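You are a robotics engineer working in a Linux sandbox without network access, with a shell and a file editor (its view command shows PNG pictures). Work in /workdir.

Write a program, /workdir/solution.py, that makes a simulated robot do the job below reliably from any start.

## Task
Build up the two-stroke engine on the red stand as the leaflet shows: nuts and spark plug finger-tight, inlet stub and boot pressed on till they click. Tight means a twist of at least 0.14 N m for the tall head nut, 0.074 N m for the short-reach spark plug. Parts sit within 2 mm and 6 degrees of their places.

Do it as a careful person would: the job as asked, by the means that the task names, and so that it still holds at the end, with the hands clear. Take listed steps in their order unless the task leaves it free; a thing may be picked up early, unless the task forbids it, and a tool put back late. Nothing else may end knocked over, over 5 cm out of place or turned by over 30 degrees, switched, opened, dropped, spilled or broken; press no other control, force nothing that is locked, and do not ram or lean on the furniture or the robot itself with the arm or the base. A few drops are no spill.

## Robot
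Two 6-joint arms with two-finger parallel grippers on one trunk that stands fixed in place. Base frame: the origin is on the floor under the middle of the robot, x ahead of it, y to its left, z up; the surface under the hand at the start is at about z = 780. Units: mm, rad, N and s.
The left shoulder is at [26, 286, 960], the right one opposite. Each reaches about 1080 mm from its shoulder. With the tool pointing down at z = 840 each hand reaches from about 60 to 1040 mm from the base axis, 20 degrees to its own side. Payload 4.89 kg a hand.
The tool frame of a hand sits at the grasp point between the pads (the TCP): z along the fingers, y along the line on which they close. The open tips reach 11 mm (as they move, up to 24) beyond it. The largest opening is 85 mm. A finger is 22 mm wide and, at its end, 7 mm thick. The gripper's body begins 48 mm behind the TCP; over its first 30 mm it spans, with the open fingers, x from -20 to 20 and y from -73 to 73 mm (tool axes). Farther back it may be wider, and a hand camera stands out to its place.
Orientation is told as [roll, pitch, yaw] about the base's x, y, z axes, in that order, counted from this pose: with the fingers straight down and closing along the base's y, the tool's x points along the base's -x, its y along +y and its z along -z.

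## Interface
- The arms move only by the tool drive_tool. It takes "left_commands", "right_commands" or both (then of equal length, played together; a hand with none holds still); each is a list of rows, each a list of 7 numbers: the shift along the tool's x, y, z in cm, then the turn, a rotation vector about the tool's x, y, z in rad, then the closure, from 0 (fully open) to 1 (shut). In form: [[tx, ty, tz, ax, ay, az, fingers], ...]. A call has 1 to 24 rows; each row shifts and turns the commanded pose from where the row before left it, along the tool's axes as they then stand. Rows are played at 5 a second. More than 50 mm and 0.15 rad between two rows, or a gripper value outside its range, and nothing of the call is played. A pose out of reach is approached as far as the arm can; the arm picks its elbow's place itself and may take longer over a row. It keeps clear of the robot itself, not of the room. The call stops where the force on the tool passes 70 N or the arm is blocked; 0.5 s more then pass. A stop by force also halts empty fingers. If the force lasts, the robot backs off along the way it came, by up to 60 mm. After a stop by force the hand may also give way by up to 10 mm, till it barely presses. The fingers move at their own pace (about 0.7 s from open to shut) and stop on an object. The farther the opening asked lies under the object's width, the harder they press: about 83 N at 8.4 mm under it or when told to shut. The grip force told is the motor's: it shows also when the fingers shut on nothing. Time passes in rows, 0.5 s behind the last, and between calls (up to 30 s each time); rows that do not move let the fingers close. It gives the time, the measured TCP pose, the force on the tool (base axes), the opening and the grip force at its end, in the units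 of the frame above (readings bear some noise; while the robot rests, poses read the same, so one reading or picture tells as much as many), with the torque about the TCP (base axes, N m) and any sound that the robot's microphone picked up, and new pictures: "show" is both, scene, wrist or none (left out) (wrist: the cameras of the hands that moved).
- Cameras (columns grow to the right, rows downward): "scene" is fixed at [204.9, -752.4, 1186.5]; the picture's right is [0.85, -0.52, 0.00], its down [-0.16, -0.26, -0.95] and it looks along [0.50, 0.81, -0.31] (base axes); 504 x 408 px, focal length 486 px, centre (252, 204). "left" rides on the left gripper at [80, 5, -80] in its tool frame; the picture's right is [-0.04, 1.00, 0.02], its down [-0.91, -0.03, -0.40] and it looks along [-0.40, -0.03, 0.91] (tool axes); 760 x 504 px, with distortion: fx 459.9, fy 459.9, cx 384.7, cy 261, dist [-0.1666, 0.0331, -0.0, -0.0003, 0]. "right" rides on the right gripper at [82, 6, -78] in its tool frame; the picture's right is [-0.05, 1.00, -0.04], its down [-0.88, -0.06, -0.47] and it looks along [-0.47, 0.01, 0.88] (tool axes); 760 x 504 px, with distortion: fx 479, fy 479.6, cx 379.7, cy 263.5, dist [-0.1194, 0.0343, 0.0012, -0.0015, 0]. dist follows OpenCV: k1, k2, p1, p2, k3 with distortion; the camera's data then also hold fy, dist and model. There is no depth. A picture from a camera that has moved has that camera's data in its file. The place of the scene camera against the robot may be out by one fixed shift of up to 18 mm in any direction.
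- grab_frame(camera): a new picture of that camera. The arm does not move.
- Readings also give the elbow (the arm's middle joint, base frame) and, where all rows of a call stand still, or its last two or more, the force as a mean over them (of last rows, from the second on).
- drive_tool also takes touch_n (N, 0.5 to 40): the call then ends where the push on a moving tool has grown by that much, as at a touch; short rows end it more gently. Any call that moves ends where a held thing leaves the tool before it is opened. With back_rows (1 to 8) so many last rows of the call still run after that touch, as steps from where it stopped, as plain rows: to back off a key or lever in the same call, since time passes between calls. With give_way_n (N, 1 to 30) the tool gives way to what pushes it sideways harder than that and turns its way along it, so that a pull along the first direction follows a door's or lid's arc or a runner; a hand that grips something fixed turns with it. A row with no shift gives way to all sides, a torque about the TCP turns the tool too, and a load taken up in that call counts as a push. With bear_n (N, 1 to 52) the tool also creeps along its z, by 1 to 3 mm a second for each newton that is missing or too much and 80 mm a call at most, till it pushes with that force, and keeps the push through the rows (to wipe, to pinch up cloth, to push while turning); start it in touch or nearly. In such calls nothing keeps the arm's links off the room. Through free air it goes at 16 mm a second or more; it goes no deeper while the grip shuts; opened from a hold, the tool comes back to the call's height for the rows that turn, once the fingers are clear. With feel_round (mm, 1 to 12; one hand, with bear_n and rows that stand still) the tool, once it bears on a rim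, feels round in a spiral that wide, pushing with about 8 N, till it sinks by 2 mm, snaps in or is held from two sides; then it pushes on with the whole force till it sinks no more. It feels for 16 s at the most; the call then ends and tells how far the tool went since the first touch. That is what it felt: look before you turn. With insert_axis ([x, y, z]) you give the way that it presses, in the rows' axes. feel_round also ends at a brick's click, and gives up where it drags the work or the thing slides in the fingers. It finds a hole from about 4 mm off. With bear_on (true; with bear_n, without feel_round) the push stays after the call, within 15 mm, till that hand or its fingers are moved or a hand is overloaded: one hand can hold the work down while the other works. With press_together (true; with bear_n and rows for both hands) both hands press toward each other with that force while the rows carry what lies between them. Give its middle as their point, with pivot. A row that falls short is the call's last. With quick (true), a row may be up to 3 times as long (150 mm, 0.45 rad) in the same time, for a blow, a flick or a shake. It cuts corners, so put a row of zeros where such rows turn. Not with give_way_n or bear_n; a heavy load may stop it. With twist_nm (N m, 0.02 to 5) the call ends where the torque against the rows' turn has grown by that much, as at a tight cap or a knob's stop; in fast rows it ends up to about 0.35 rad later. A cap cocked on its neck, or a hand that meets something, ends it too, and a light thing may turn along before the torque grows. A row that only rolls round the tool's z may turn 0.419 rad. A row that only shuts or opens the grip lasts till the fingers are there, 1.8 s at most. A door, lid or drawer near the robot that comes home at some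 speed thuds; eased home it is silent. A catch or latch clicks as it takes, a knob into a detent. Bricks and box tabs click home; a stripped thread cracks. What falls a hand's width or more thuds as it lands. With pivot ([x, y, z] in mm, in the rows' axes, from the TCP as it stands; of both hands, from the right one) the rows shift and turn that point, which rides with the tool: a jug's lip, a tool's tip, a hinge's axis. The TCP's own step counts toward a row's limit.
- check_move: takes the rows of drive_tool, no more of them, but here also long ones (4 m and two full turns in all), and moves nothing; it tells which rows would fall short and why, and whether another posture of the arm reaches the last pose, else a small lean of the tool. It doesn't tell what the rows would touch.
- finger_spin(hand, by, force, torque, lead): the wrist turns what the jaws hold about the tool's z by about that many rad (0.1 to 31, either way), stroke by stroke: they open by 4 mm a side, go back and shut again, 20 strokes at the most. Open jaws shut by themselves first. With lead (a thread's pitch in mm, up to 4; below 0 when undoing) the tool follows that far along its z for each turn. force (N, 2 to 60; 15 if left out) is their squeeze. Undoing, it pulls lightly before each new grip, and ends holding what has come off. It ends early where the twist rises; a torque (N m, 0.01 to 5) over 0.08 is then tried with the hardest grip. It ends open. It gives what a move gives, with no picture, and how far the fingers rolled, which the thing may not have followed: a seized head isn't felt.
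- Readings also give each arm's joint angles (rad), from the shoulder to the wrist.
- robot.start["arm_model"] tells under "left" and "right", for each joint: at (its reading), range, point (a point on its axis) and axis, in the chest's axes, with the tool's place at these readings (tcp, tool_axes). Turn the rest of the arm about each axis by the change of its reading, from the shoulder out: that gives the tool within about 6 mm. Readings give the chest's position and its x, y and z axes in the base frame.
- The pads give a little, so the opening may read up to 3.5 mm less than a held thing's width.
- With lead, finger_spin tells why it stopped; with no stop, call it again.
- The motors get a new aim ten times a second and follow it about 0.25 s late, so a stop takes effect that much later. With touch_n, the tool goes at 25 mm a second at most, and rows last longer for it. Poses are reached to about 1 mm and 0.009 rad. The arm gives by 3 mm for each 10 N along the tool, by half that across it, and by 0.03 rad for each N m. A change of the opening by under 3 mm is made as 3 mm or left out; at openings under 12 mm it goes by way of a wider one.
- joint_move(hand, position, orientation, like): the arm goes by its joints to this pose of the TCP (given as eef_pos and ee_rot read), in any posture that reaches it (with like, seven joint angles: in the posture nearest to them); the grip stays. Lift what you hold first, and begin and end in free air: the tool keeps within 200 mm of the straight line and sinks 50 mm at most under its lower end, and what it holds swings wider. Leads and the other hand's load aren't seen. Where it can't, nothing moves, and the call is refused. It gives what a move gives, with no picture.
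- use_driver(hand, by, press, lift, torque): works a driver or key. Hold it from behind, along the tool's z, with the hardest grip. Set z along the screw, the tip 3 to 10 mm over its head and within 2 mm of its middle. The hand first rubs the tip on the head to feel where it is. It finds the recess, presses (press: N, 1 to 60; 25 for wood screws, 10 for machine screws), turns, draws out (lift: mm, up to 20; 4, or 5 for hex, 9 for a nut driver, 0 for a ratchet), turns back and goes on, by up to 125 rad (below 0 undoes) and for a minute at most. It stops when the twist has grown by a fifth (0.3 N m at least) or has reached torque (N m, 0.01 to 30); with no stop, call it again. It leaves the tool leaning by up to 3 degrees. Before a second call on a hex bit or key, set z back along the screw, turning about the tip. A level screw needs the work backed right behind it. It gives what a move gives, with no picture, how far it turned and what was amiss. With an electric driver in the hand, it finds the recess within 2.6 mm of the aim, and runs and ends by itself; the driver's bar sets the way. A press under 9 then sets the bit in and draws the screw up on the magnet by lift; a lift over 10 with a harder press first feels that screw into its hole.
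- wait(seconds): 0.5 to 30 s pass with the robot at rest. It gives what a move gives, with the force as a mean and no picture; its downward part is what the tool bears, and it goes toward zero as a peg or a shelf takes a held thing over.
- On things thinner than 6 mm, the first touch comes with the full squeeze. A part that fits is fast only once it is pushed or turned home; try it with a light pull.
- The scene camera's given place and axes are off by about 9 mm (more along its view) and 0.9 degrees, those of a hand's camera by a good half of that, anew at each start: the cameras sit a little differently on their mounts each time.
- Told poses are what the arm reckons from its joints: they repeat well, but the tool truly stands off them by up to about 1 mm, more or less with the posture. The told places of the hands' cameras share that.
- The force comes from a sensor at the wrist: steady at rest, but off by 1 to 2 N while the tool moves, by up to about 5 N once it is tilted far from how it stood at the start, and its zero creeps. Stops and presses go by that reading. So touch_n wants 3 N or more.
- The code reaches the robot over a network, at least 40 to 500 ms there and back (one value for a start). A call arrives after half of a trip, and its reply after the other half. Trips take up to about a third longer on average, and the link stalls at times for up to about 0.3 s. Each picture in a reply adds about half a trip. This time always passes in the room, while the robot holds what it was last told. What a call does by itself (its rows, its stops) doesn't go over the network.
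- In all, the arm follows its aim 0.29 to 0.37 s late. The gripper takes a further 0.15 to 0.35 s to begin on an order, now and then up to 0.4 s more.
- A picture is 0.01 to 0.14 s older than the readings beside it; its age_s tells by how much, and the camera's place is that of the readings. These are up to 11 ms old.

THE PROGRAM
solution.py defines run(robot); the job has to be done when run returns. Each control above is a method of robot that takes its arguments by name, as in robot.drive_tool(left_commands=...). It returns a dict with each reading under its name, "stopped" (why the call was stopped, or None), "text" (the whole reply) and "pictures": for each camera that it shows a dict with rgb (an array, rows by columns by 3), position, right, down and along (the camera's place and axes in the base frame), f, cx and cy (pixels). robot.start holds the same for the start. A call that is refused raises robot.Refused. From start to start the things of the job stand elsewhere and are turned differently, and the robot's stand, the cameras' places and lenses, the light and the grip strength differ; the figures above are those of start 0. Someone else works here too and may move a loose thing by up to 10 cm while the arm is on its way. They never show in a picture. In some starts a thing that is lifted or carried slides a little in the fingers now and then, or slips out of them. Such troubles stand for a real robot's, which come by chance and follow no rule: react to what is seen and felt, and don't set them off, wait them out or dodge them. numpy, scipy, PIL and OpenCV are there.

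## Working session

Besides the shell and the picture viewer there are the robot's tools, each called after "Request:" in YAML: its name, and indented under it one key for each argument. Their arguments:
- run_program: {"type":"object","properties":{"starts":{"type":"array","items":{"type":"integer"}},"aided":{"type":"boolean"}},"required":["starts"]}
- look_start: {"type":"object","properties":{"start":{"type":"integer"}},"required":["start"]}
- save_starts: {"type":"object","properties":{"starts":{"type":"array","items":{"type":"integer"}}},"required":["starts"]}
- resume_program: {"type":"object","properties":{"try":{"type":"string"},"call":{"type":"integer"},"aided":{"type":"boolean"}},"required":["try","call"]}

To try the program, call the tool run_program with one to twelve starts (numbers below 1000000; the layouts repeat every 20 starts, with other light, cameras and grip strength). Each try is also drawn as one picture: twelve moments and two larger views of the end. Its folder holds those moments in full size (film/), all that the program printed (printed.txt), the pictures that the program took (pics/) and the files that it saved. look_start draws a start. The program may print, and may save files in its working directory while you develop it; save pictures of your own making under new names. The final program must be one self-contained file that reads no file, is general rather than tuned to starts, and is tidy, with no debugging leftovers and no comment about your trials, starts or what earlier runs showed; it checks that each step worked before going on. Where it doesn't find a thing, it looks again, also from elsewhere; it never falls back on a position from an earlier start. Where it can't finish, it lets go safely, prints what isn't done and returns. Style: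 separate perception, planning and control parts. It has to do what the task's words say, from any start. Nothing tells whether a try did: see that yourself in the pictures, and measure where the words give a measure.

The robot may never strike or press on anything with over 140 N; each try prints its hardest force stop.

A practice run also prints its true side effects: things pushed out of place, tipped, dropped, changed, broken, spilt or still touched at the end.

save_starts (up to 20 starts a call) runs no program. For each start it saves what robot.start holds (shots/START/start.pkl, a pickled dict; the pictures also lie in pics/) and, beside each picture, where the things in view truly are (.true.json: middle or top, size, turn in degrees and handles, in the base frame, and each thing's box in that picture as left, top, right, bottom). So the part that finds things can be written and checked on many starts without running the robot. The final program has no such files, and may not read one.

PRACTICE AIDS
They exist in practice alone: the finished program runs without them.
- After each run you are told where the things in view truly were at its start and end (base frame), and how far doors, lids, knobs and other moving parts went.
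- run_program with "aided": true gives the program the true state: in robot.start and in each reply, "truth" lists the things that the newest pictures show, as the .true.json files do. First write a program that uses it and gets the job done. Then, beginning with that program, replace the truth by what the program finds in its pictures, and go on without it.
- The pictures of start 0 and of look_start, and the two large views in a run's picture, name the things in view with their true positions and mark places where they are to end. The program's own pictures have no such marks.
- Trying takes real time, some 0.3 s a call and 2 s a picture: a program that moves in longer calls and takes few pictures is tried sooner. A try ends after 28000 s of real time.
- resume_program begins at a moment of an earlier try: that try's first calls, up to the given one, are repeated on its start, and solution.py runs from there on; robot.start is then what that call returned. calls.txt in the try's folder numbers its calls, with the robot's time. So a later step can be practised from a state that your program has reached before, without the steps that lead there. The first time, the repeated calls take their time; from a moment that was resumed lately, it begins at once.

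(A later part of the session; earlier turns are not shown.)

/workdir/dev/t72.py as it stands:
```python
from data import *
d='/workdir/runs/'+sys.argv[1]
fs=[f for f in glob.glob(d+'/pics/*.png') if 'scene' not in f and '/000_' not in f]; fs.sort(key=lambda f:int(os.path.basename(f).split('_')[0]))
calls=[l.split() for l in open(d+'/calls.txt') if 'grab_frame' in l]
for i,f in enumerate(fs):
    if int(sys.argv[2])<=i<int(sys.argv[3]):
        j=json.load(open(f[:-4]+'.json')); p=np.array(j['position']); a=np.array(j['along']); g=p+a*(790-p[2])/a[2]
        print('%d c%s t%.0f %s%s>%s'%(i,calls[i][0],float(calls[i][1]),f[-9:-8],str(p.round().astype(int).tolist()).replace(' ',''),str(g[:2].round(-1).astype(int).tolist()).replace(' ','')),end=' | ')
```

```bash
cd /workdir && python3 - <<'EOF'
import glob,os,cv2,numpy as np
ims=[]
for d in sorted(glob.glob('runs/066_start*')):
    fs=[f for f in glob.glob(d+'/pics/*.png') if 'scene' not in f and '/000_' not in f]; fs.sort(key=lambda f:int(os.path.basename(f).split('_')[0]))
    im=cv2.imread(fs[-1])[20:380,170:610].copy(); im=cv2.resize(im,(400,327),interpolation=cv2.INTER_AREA)
    cv2.putText(im,d[-3:],(4,20),0,.7,(0,0,0),4); cv2.putText(im,d[-3:],(4,20),0,.7,(255,255,255),2); ims.append(im)
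cv2.imwrite('v/end066.png',np.vstack([np.hstack(ims[i:i+4]) for i in range(0,12,4)]))
EOF
md5sum solution.py dev/solution_061.py; grep -nE "open\(|pickle|imread|imwrite|truth|import " solution.py; ls runs/066_start361
```

```text
40d8596a0509f34c48a1ff8d98e03cbb  solution.py
40d8596a0509f34c48a1ff8d98e03cbb  dev/solution_061.py
6:import re
7:from collections import Counter
8:from contextlib import contextmanager, suppress
9:from copy import copy
10:from dataclasses import dataclass, field, replace
11:from functools import cached_property, lru_cache
12:from itertools import compress, product
14:import cv2
15:import numpy as np
16:from scipy.linalg import block_diag
17:from scipy.optimize import least_squares
18:from scipy.sparse import coo_matrix
19:from scipy.sparse.csgraph import connected_components
20:from scipy.spatial import KDTree
21:from scipy.spatial.transform import Rotation
calls.txt
film
film.png
pics
printed.txt
solution.py
```

View /workdir/v/end066.png

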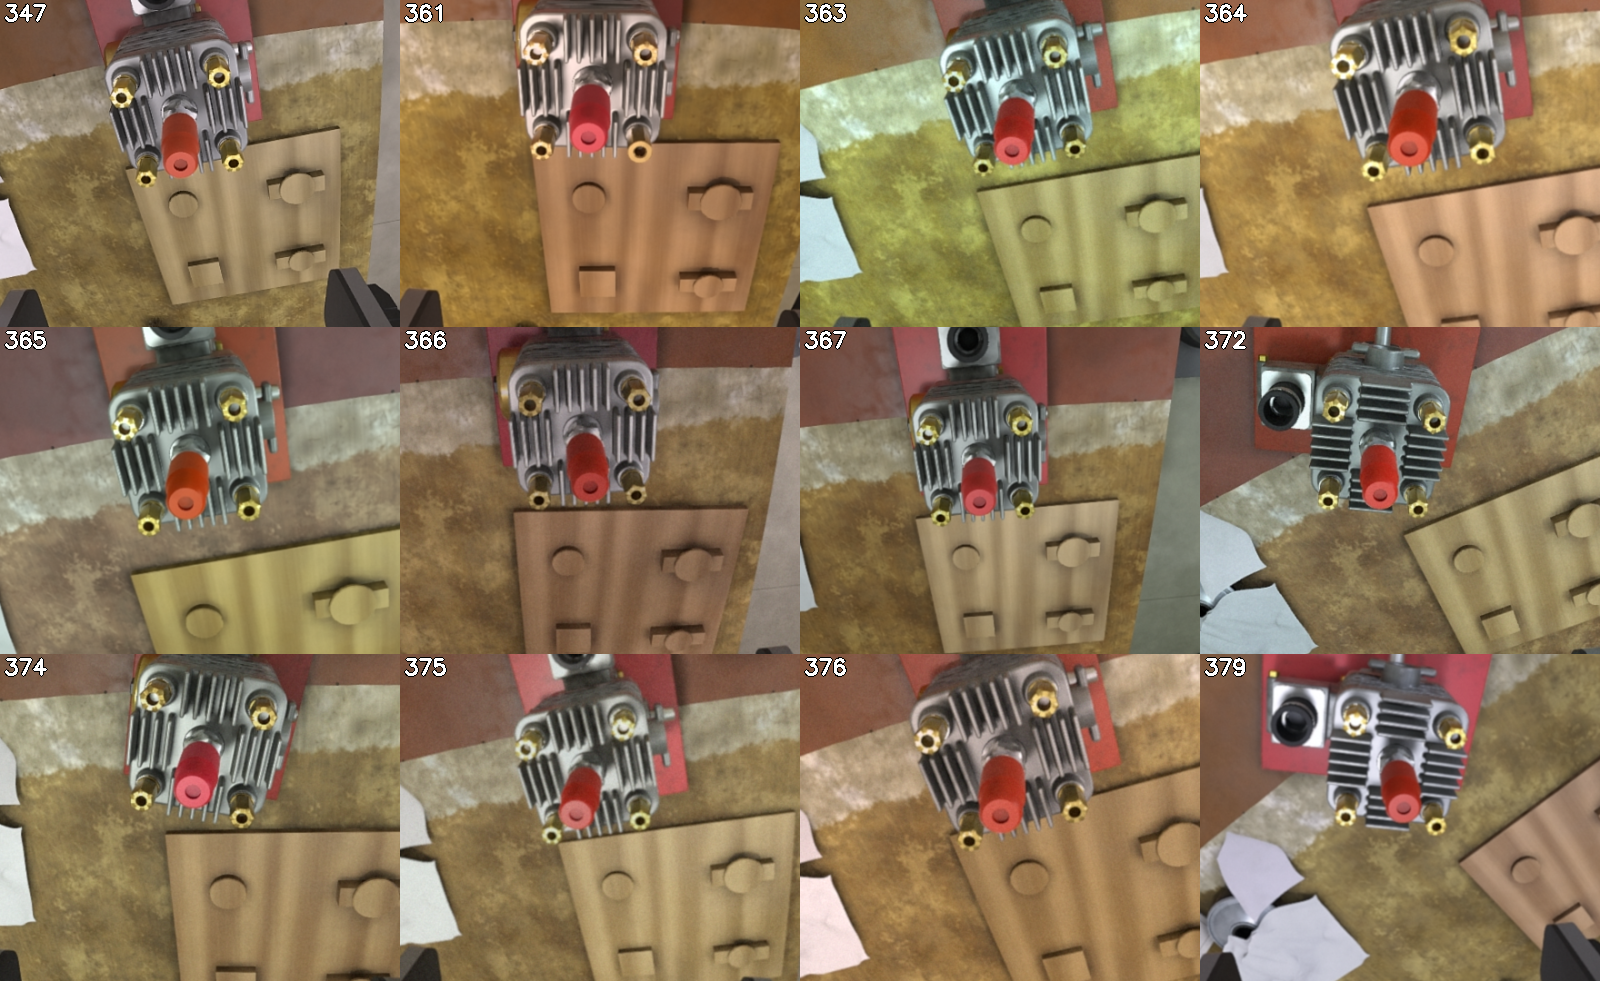

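View /workdir/runs/066_start364/film.png

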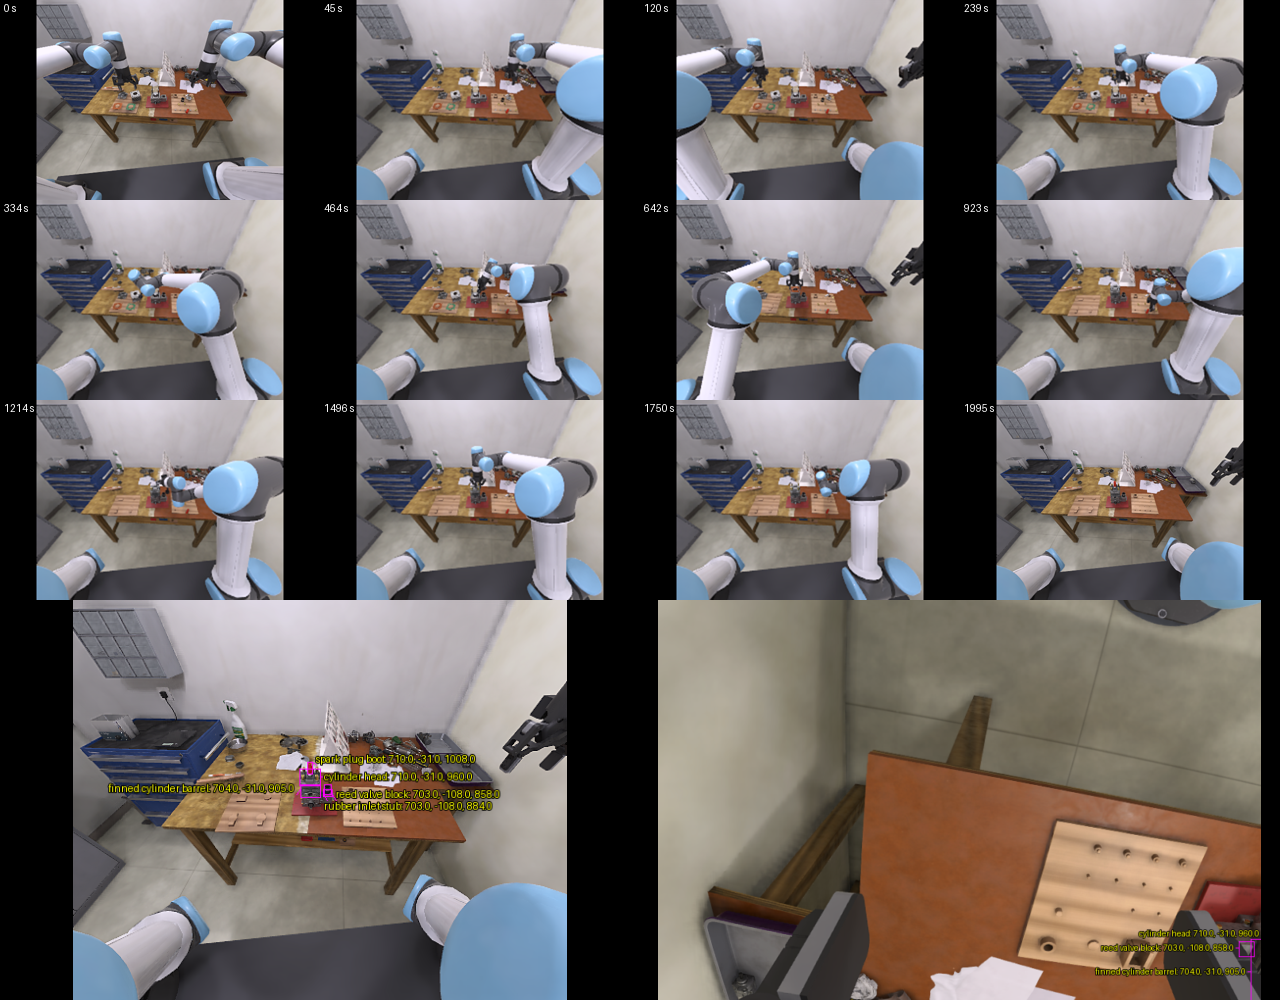

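```bash
cd /workdir && python3 - <<'EOF'
import glob,os,cv2,numpy as np
d='runs/066_start361'
fs=[f for f in glob.glob(d+'/pics/*.png') if 'scene' not in f and '/000_' not in f]; fs.sort(key=lambda f:int(os.path.basename(f).split('_')[0]))
print(len(fs))
ims=[cv2.resize(cv2.imread(fs[i])[0:260,210:520],None,fx=2.4,fy=2.4,interpolation=cv2.INTER_CUBIC) for i in (-1,-2)]
cv2.imwrite('v/b.png',np.hstack(ims))
EOF
cd dev; python3 t72.py 066_start361 84 200; grep -n "def nut_shape" -A14 ../src/c_shapes.py
```

```text
143
84 c375 t720 r[427,184,1056]>[550,130] | 85 c379 t725 r[415,142,1129]>[650,190] | 86 c381 t730 r[508,65,1129]>[500,300] | 87 c383 t737 r[373,-321,926]>[350,-290] | 88 c391 t746 r[377,-320,929]>[360,-290] | 89 c394 t754 r[374,57,960]>[3500,3560] | 90 c496 t1040 r[363,132,1148]>[600,200] | 91 c498 t1044 r[461,61,1148]>[440,310] | 92 c500 t1052 r[387,-150,867]>[500,-120] | 93 c507 t1060 r[387,-151,869]>[500,-120] | 94 c510 t1068 r[464,108,1103]>[690,130] | 95 c520 t1084 r[466,108,1104]>[690,130] | 96 c535 t1111 r[418,93,1148]>[660,130] | 97 c537 t1116 r[508,12,1148]>[510,260] | 98 c609 t1252 r[419,93,1147]>[660,130] | 99 c611 t1257 r[508,13,1149]>[510,260] | 100 c614 t1271 r[482,-239,941]>[480,-240] | 101 c622 t1280 r[483,-239,941]>[480,-240] | 102 c633 t1304 r[480,-276,942]>[470,-270] | 103 c645 t1323 r[508,-365,1112]>[490,-250] | 104 c647 t1326 r[334,-332,1074]>[540,-270] | 105 c649 t1331 r[468,-212,1112]>[520,-320] | 106 c651 t1333 r[372,-225,1089]>[540,-300] | 107 c653 t1345 r[511,-286,966]>[510,-290] | 108 c655 t1349 r[498,-352,958]>[490,-270] | 109 c658 t1356 r[470,-241,958]>[510,-320] | 110 c660 t1362 r[476,-283,940]>[470,-270] | 111 c670 t1374 r[476,-282,940]>[470,-270] | 112 c673 t1382 r[360,23,962]>[3550,2320] | 113 c749 t1548 r[367,83,1148]>[610,130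] | 114 c751 t1552 r[461,7,1148]>[450,250] | 115 c753 t1567 r[555,-117,979]>[510,-40] | 116 c756 t1574 r[489,-25,980]>[560,-90] | 117 c758 t1578 r[464,-113,969]>[560,-40] | 118 c760 t1589 r[563,-139,1112]>[510,-30] | 119 c762 t1593 r[389,-166,1073]>[560,-40] | 120 c764 t1597 r[475,-8,1112]>[560,-90] | 121 c766 t1600 r[388,-54,1088]>[580,-70] | 122 c768 t1622 r[573,77,1067]>[490,180] | 123 c770 t1626 r[599,153,1067]>[470,110] | 124 c774 t1638 r[543,203,1067]>[520,70] | 125 c777 t1654 r[494,-221,966]>[460,-140] | 126 c780 t1661 r[438,-121,966]>[500,-190] | 127 c782 t1665 r[404,-207,955]>[500,-150] | 128 c784 t1672 r[462,-185,949]>[450,-190] | 129 c789 t1678 r[462,-184,950]>[450,-190] | 130 c791 t1684 r[408,81,963]>[3200,2020] | 131 c867 t1830 r[414,141,1148]>[660,190] | 132 c869 t1834 r[508,64,1148]>[500,310] | 133 c871 t1840 r[437,-72,951]>[430,-80] | 134 c879 t1849 r[436,-74,952]>[430,-80] | 135 c882 t1856 r[385,52,972]>[4190,2710] | 136 c936 t1973 r[389,112,1169]>[650,170] | 137 c938 t1977 r[484,36,1169]>[470,300] | 138 c940 t1986 r[318,-178,894]>[420,-150] | 139 c949 t1997 r[318,-178,894]>[420,-150] | 140 c952 t2006 r[451,72,1150]>[590,400] | 141 c974 t2042 r[390,112,1187]>[660,170] | 142 c976 t2046 r[483,36,1187]>[480,310] | 188:def nut_shape():
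189-    shape = Shape(1.2).solid(disc(13.7), 0, 1.3).solid(disc(12, sides=6), 2.0, 19.6)
190-    return shape.mark(disc(6), 20).mark(disc(7.6), 0, -1)
191-
192-
193-def plug_shape():
194-    shape = Shape(1.2).solid(disc(13.6), 0, 10.3, "sides bottom").solid(disc(19.2), 10.3, 18, "sides bottom")
195-    shape.solid(disc(20.6, sides=6), 18, 26).solid(disc(12.4), 26, 52, "sides")
196-    return shape.solid(disc(12.4), 52, 54, "sides", taper=0.55).solid(disc(6), 54, 61, "top sides")
197-
198-
199-def boot_shape():
200-    shape = Shape().solid(disc(20.6), 0, 26, "sides bottom").mark(disc(13), 0, -1)
201-    shape.solid(disc(20.6), 26, 29, "sides", taper=0.87).solid(disc(18), 29, 42, "sides")
202-    return shape.solid(disc(18), 42, 44, "top sides", taper=0.83)
```

View /workdir/v/b.png

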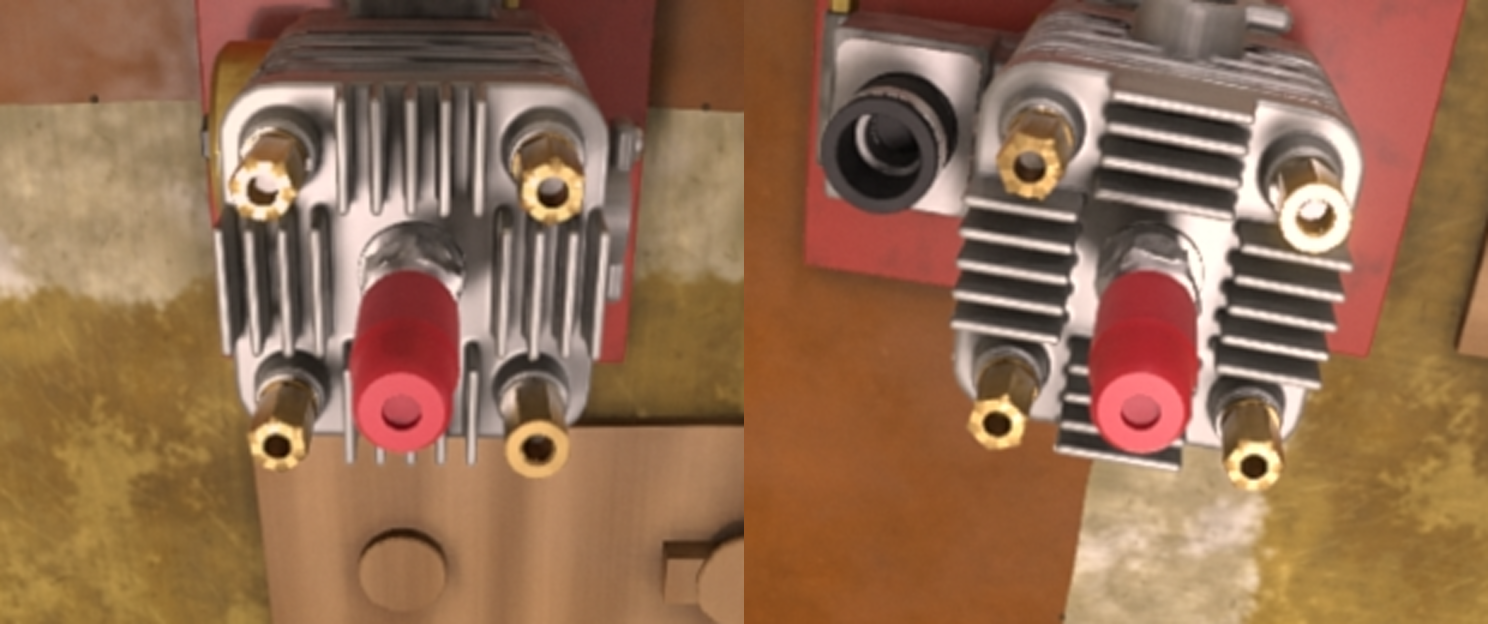

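```bash
cd /workdir && python3 - <<'EOF'
import glob,os,cv2,numpy as np
ims=[]
for d in sorted(glob.glob('runs/066_start*')):
    fs=[f for f in glob.glob(d+'/pics/*.png') if 'scene' not in f and '/000_' not in f]; fs.sort(key=lambda f:int(os.path.basename(f).split('_')[0]))
    im=cv2.resize(cv2.imread(fs[-2])[0:240,250:490],None,fx=2,fy=2,interpolation=cv2.INTER_CUBIC)
    cv2.putText(im,d[-3:],(4,20),0,.7,(0,0,0),4); cv2.putText(im,d[-3:],(4,20),0,.7,(255,255,255),2); ims.append(im)
cv2.imwrite('v/end066z.png',np.vstack([np.hstack(ims[i:i+4]) for i in range(0,12,4)]))
EOF
cmp solution.py runs/066_start379/solution.py && echo identical
```

```text
identical
```

View /workdir/v/end066z.png

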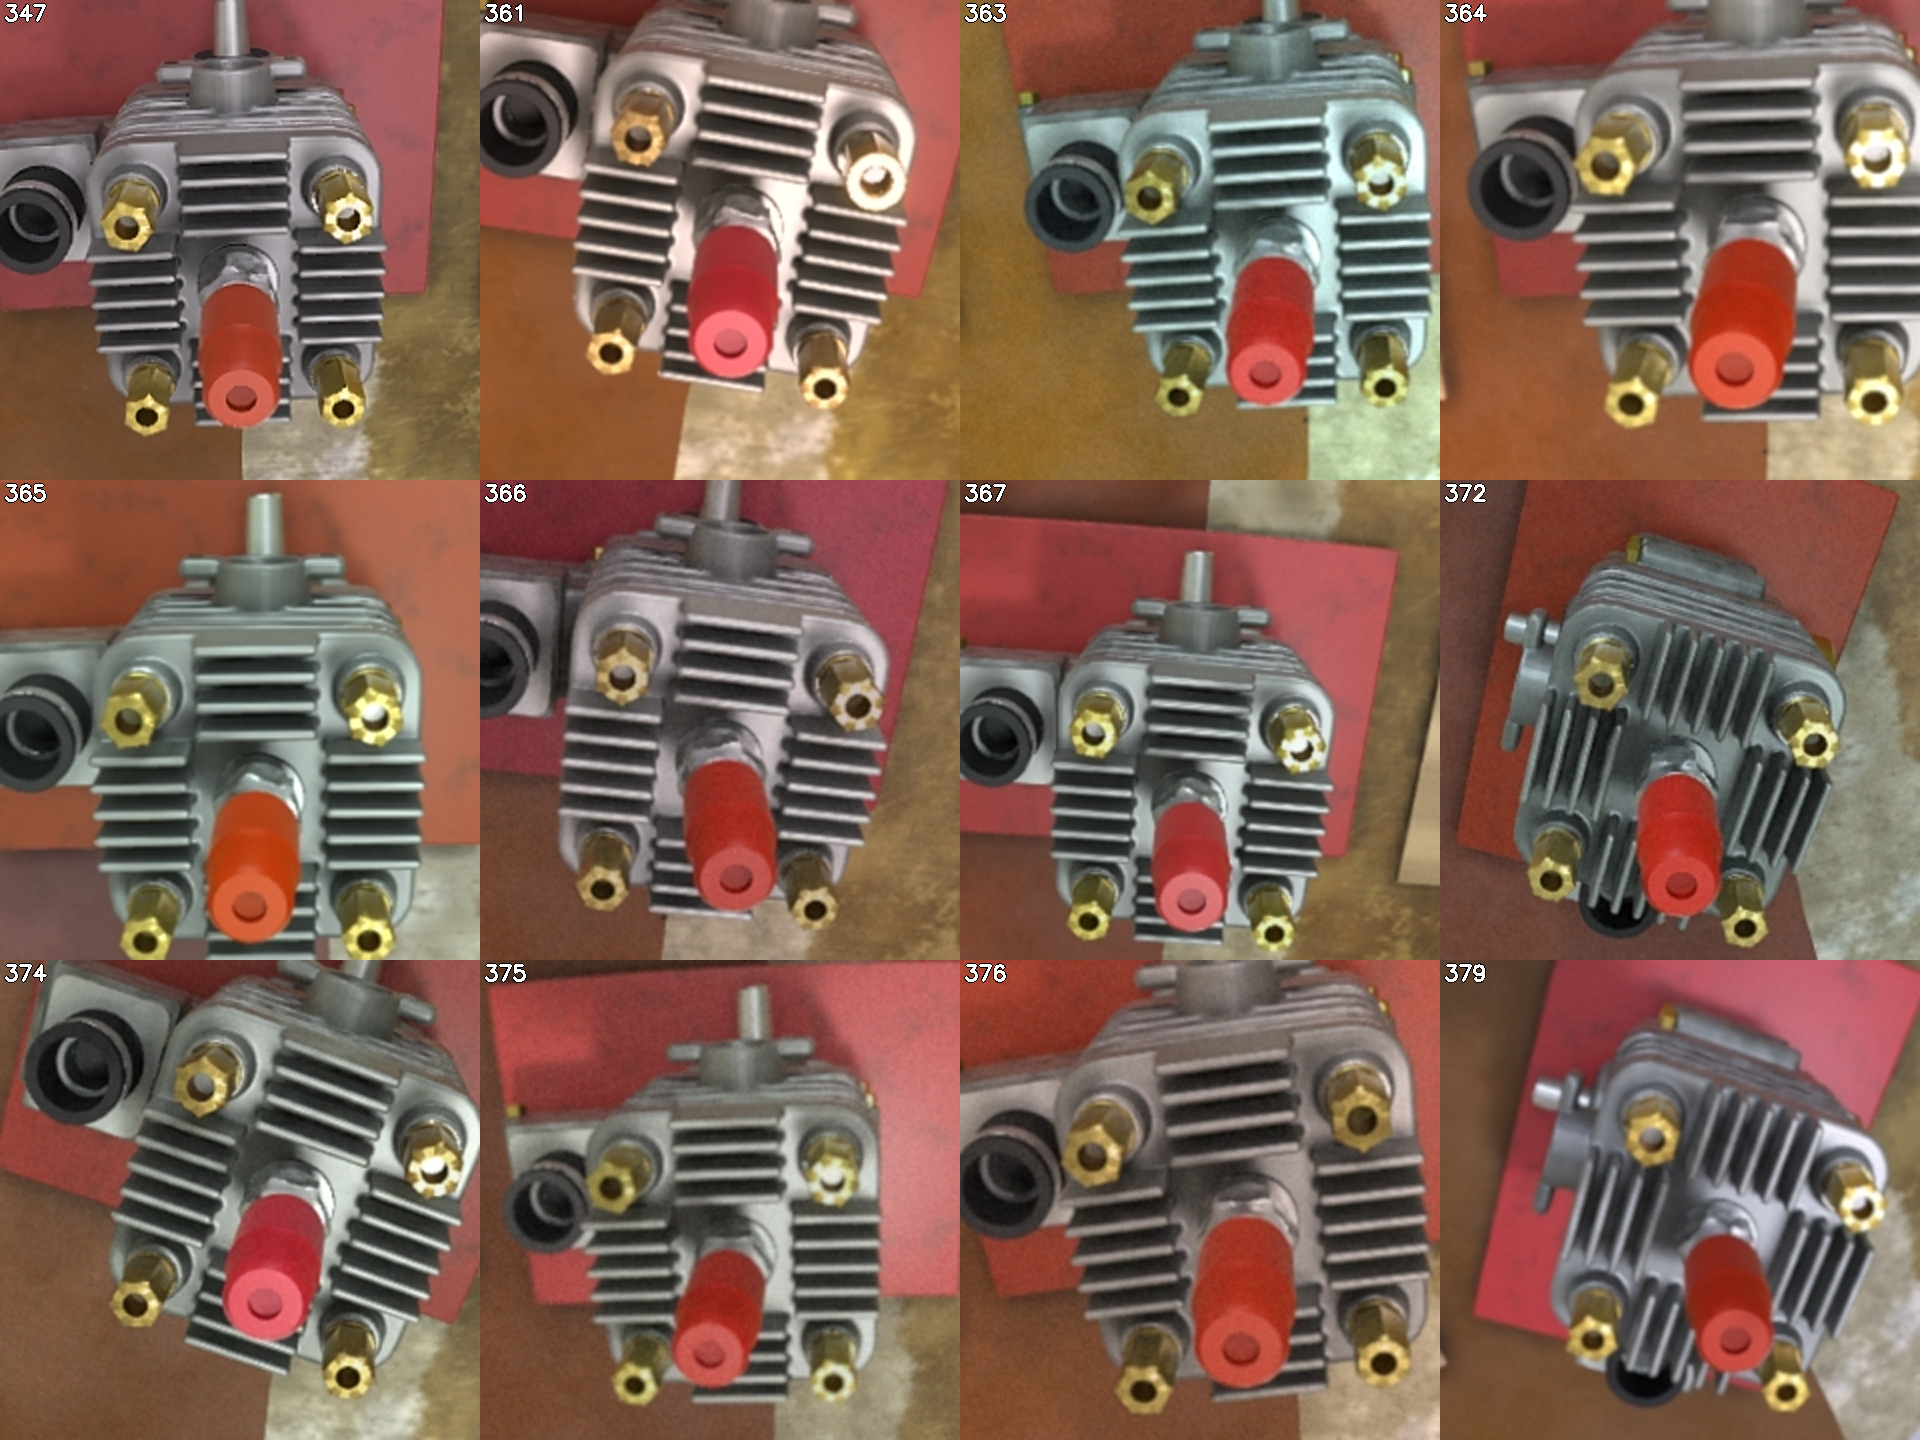

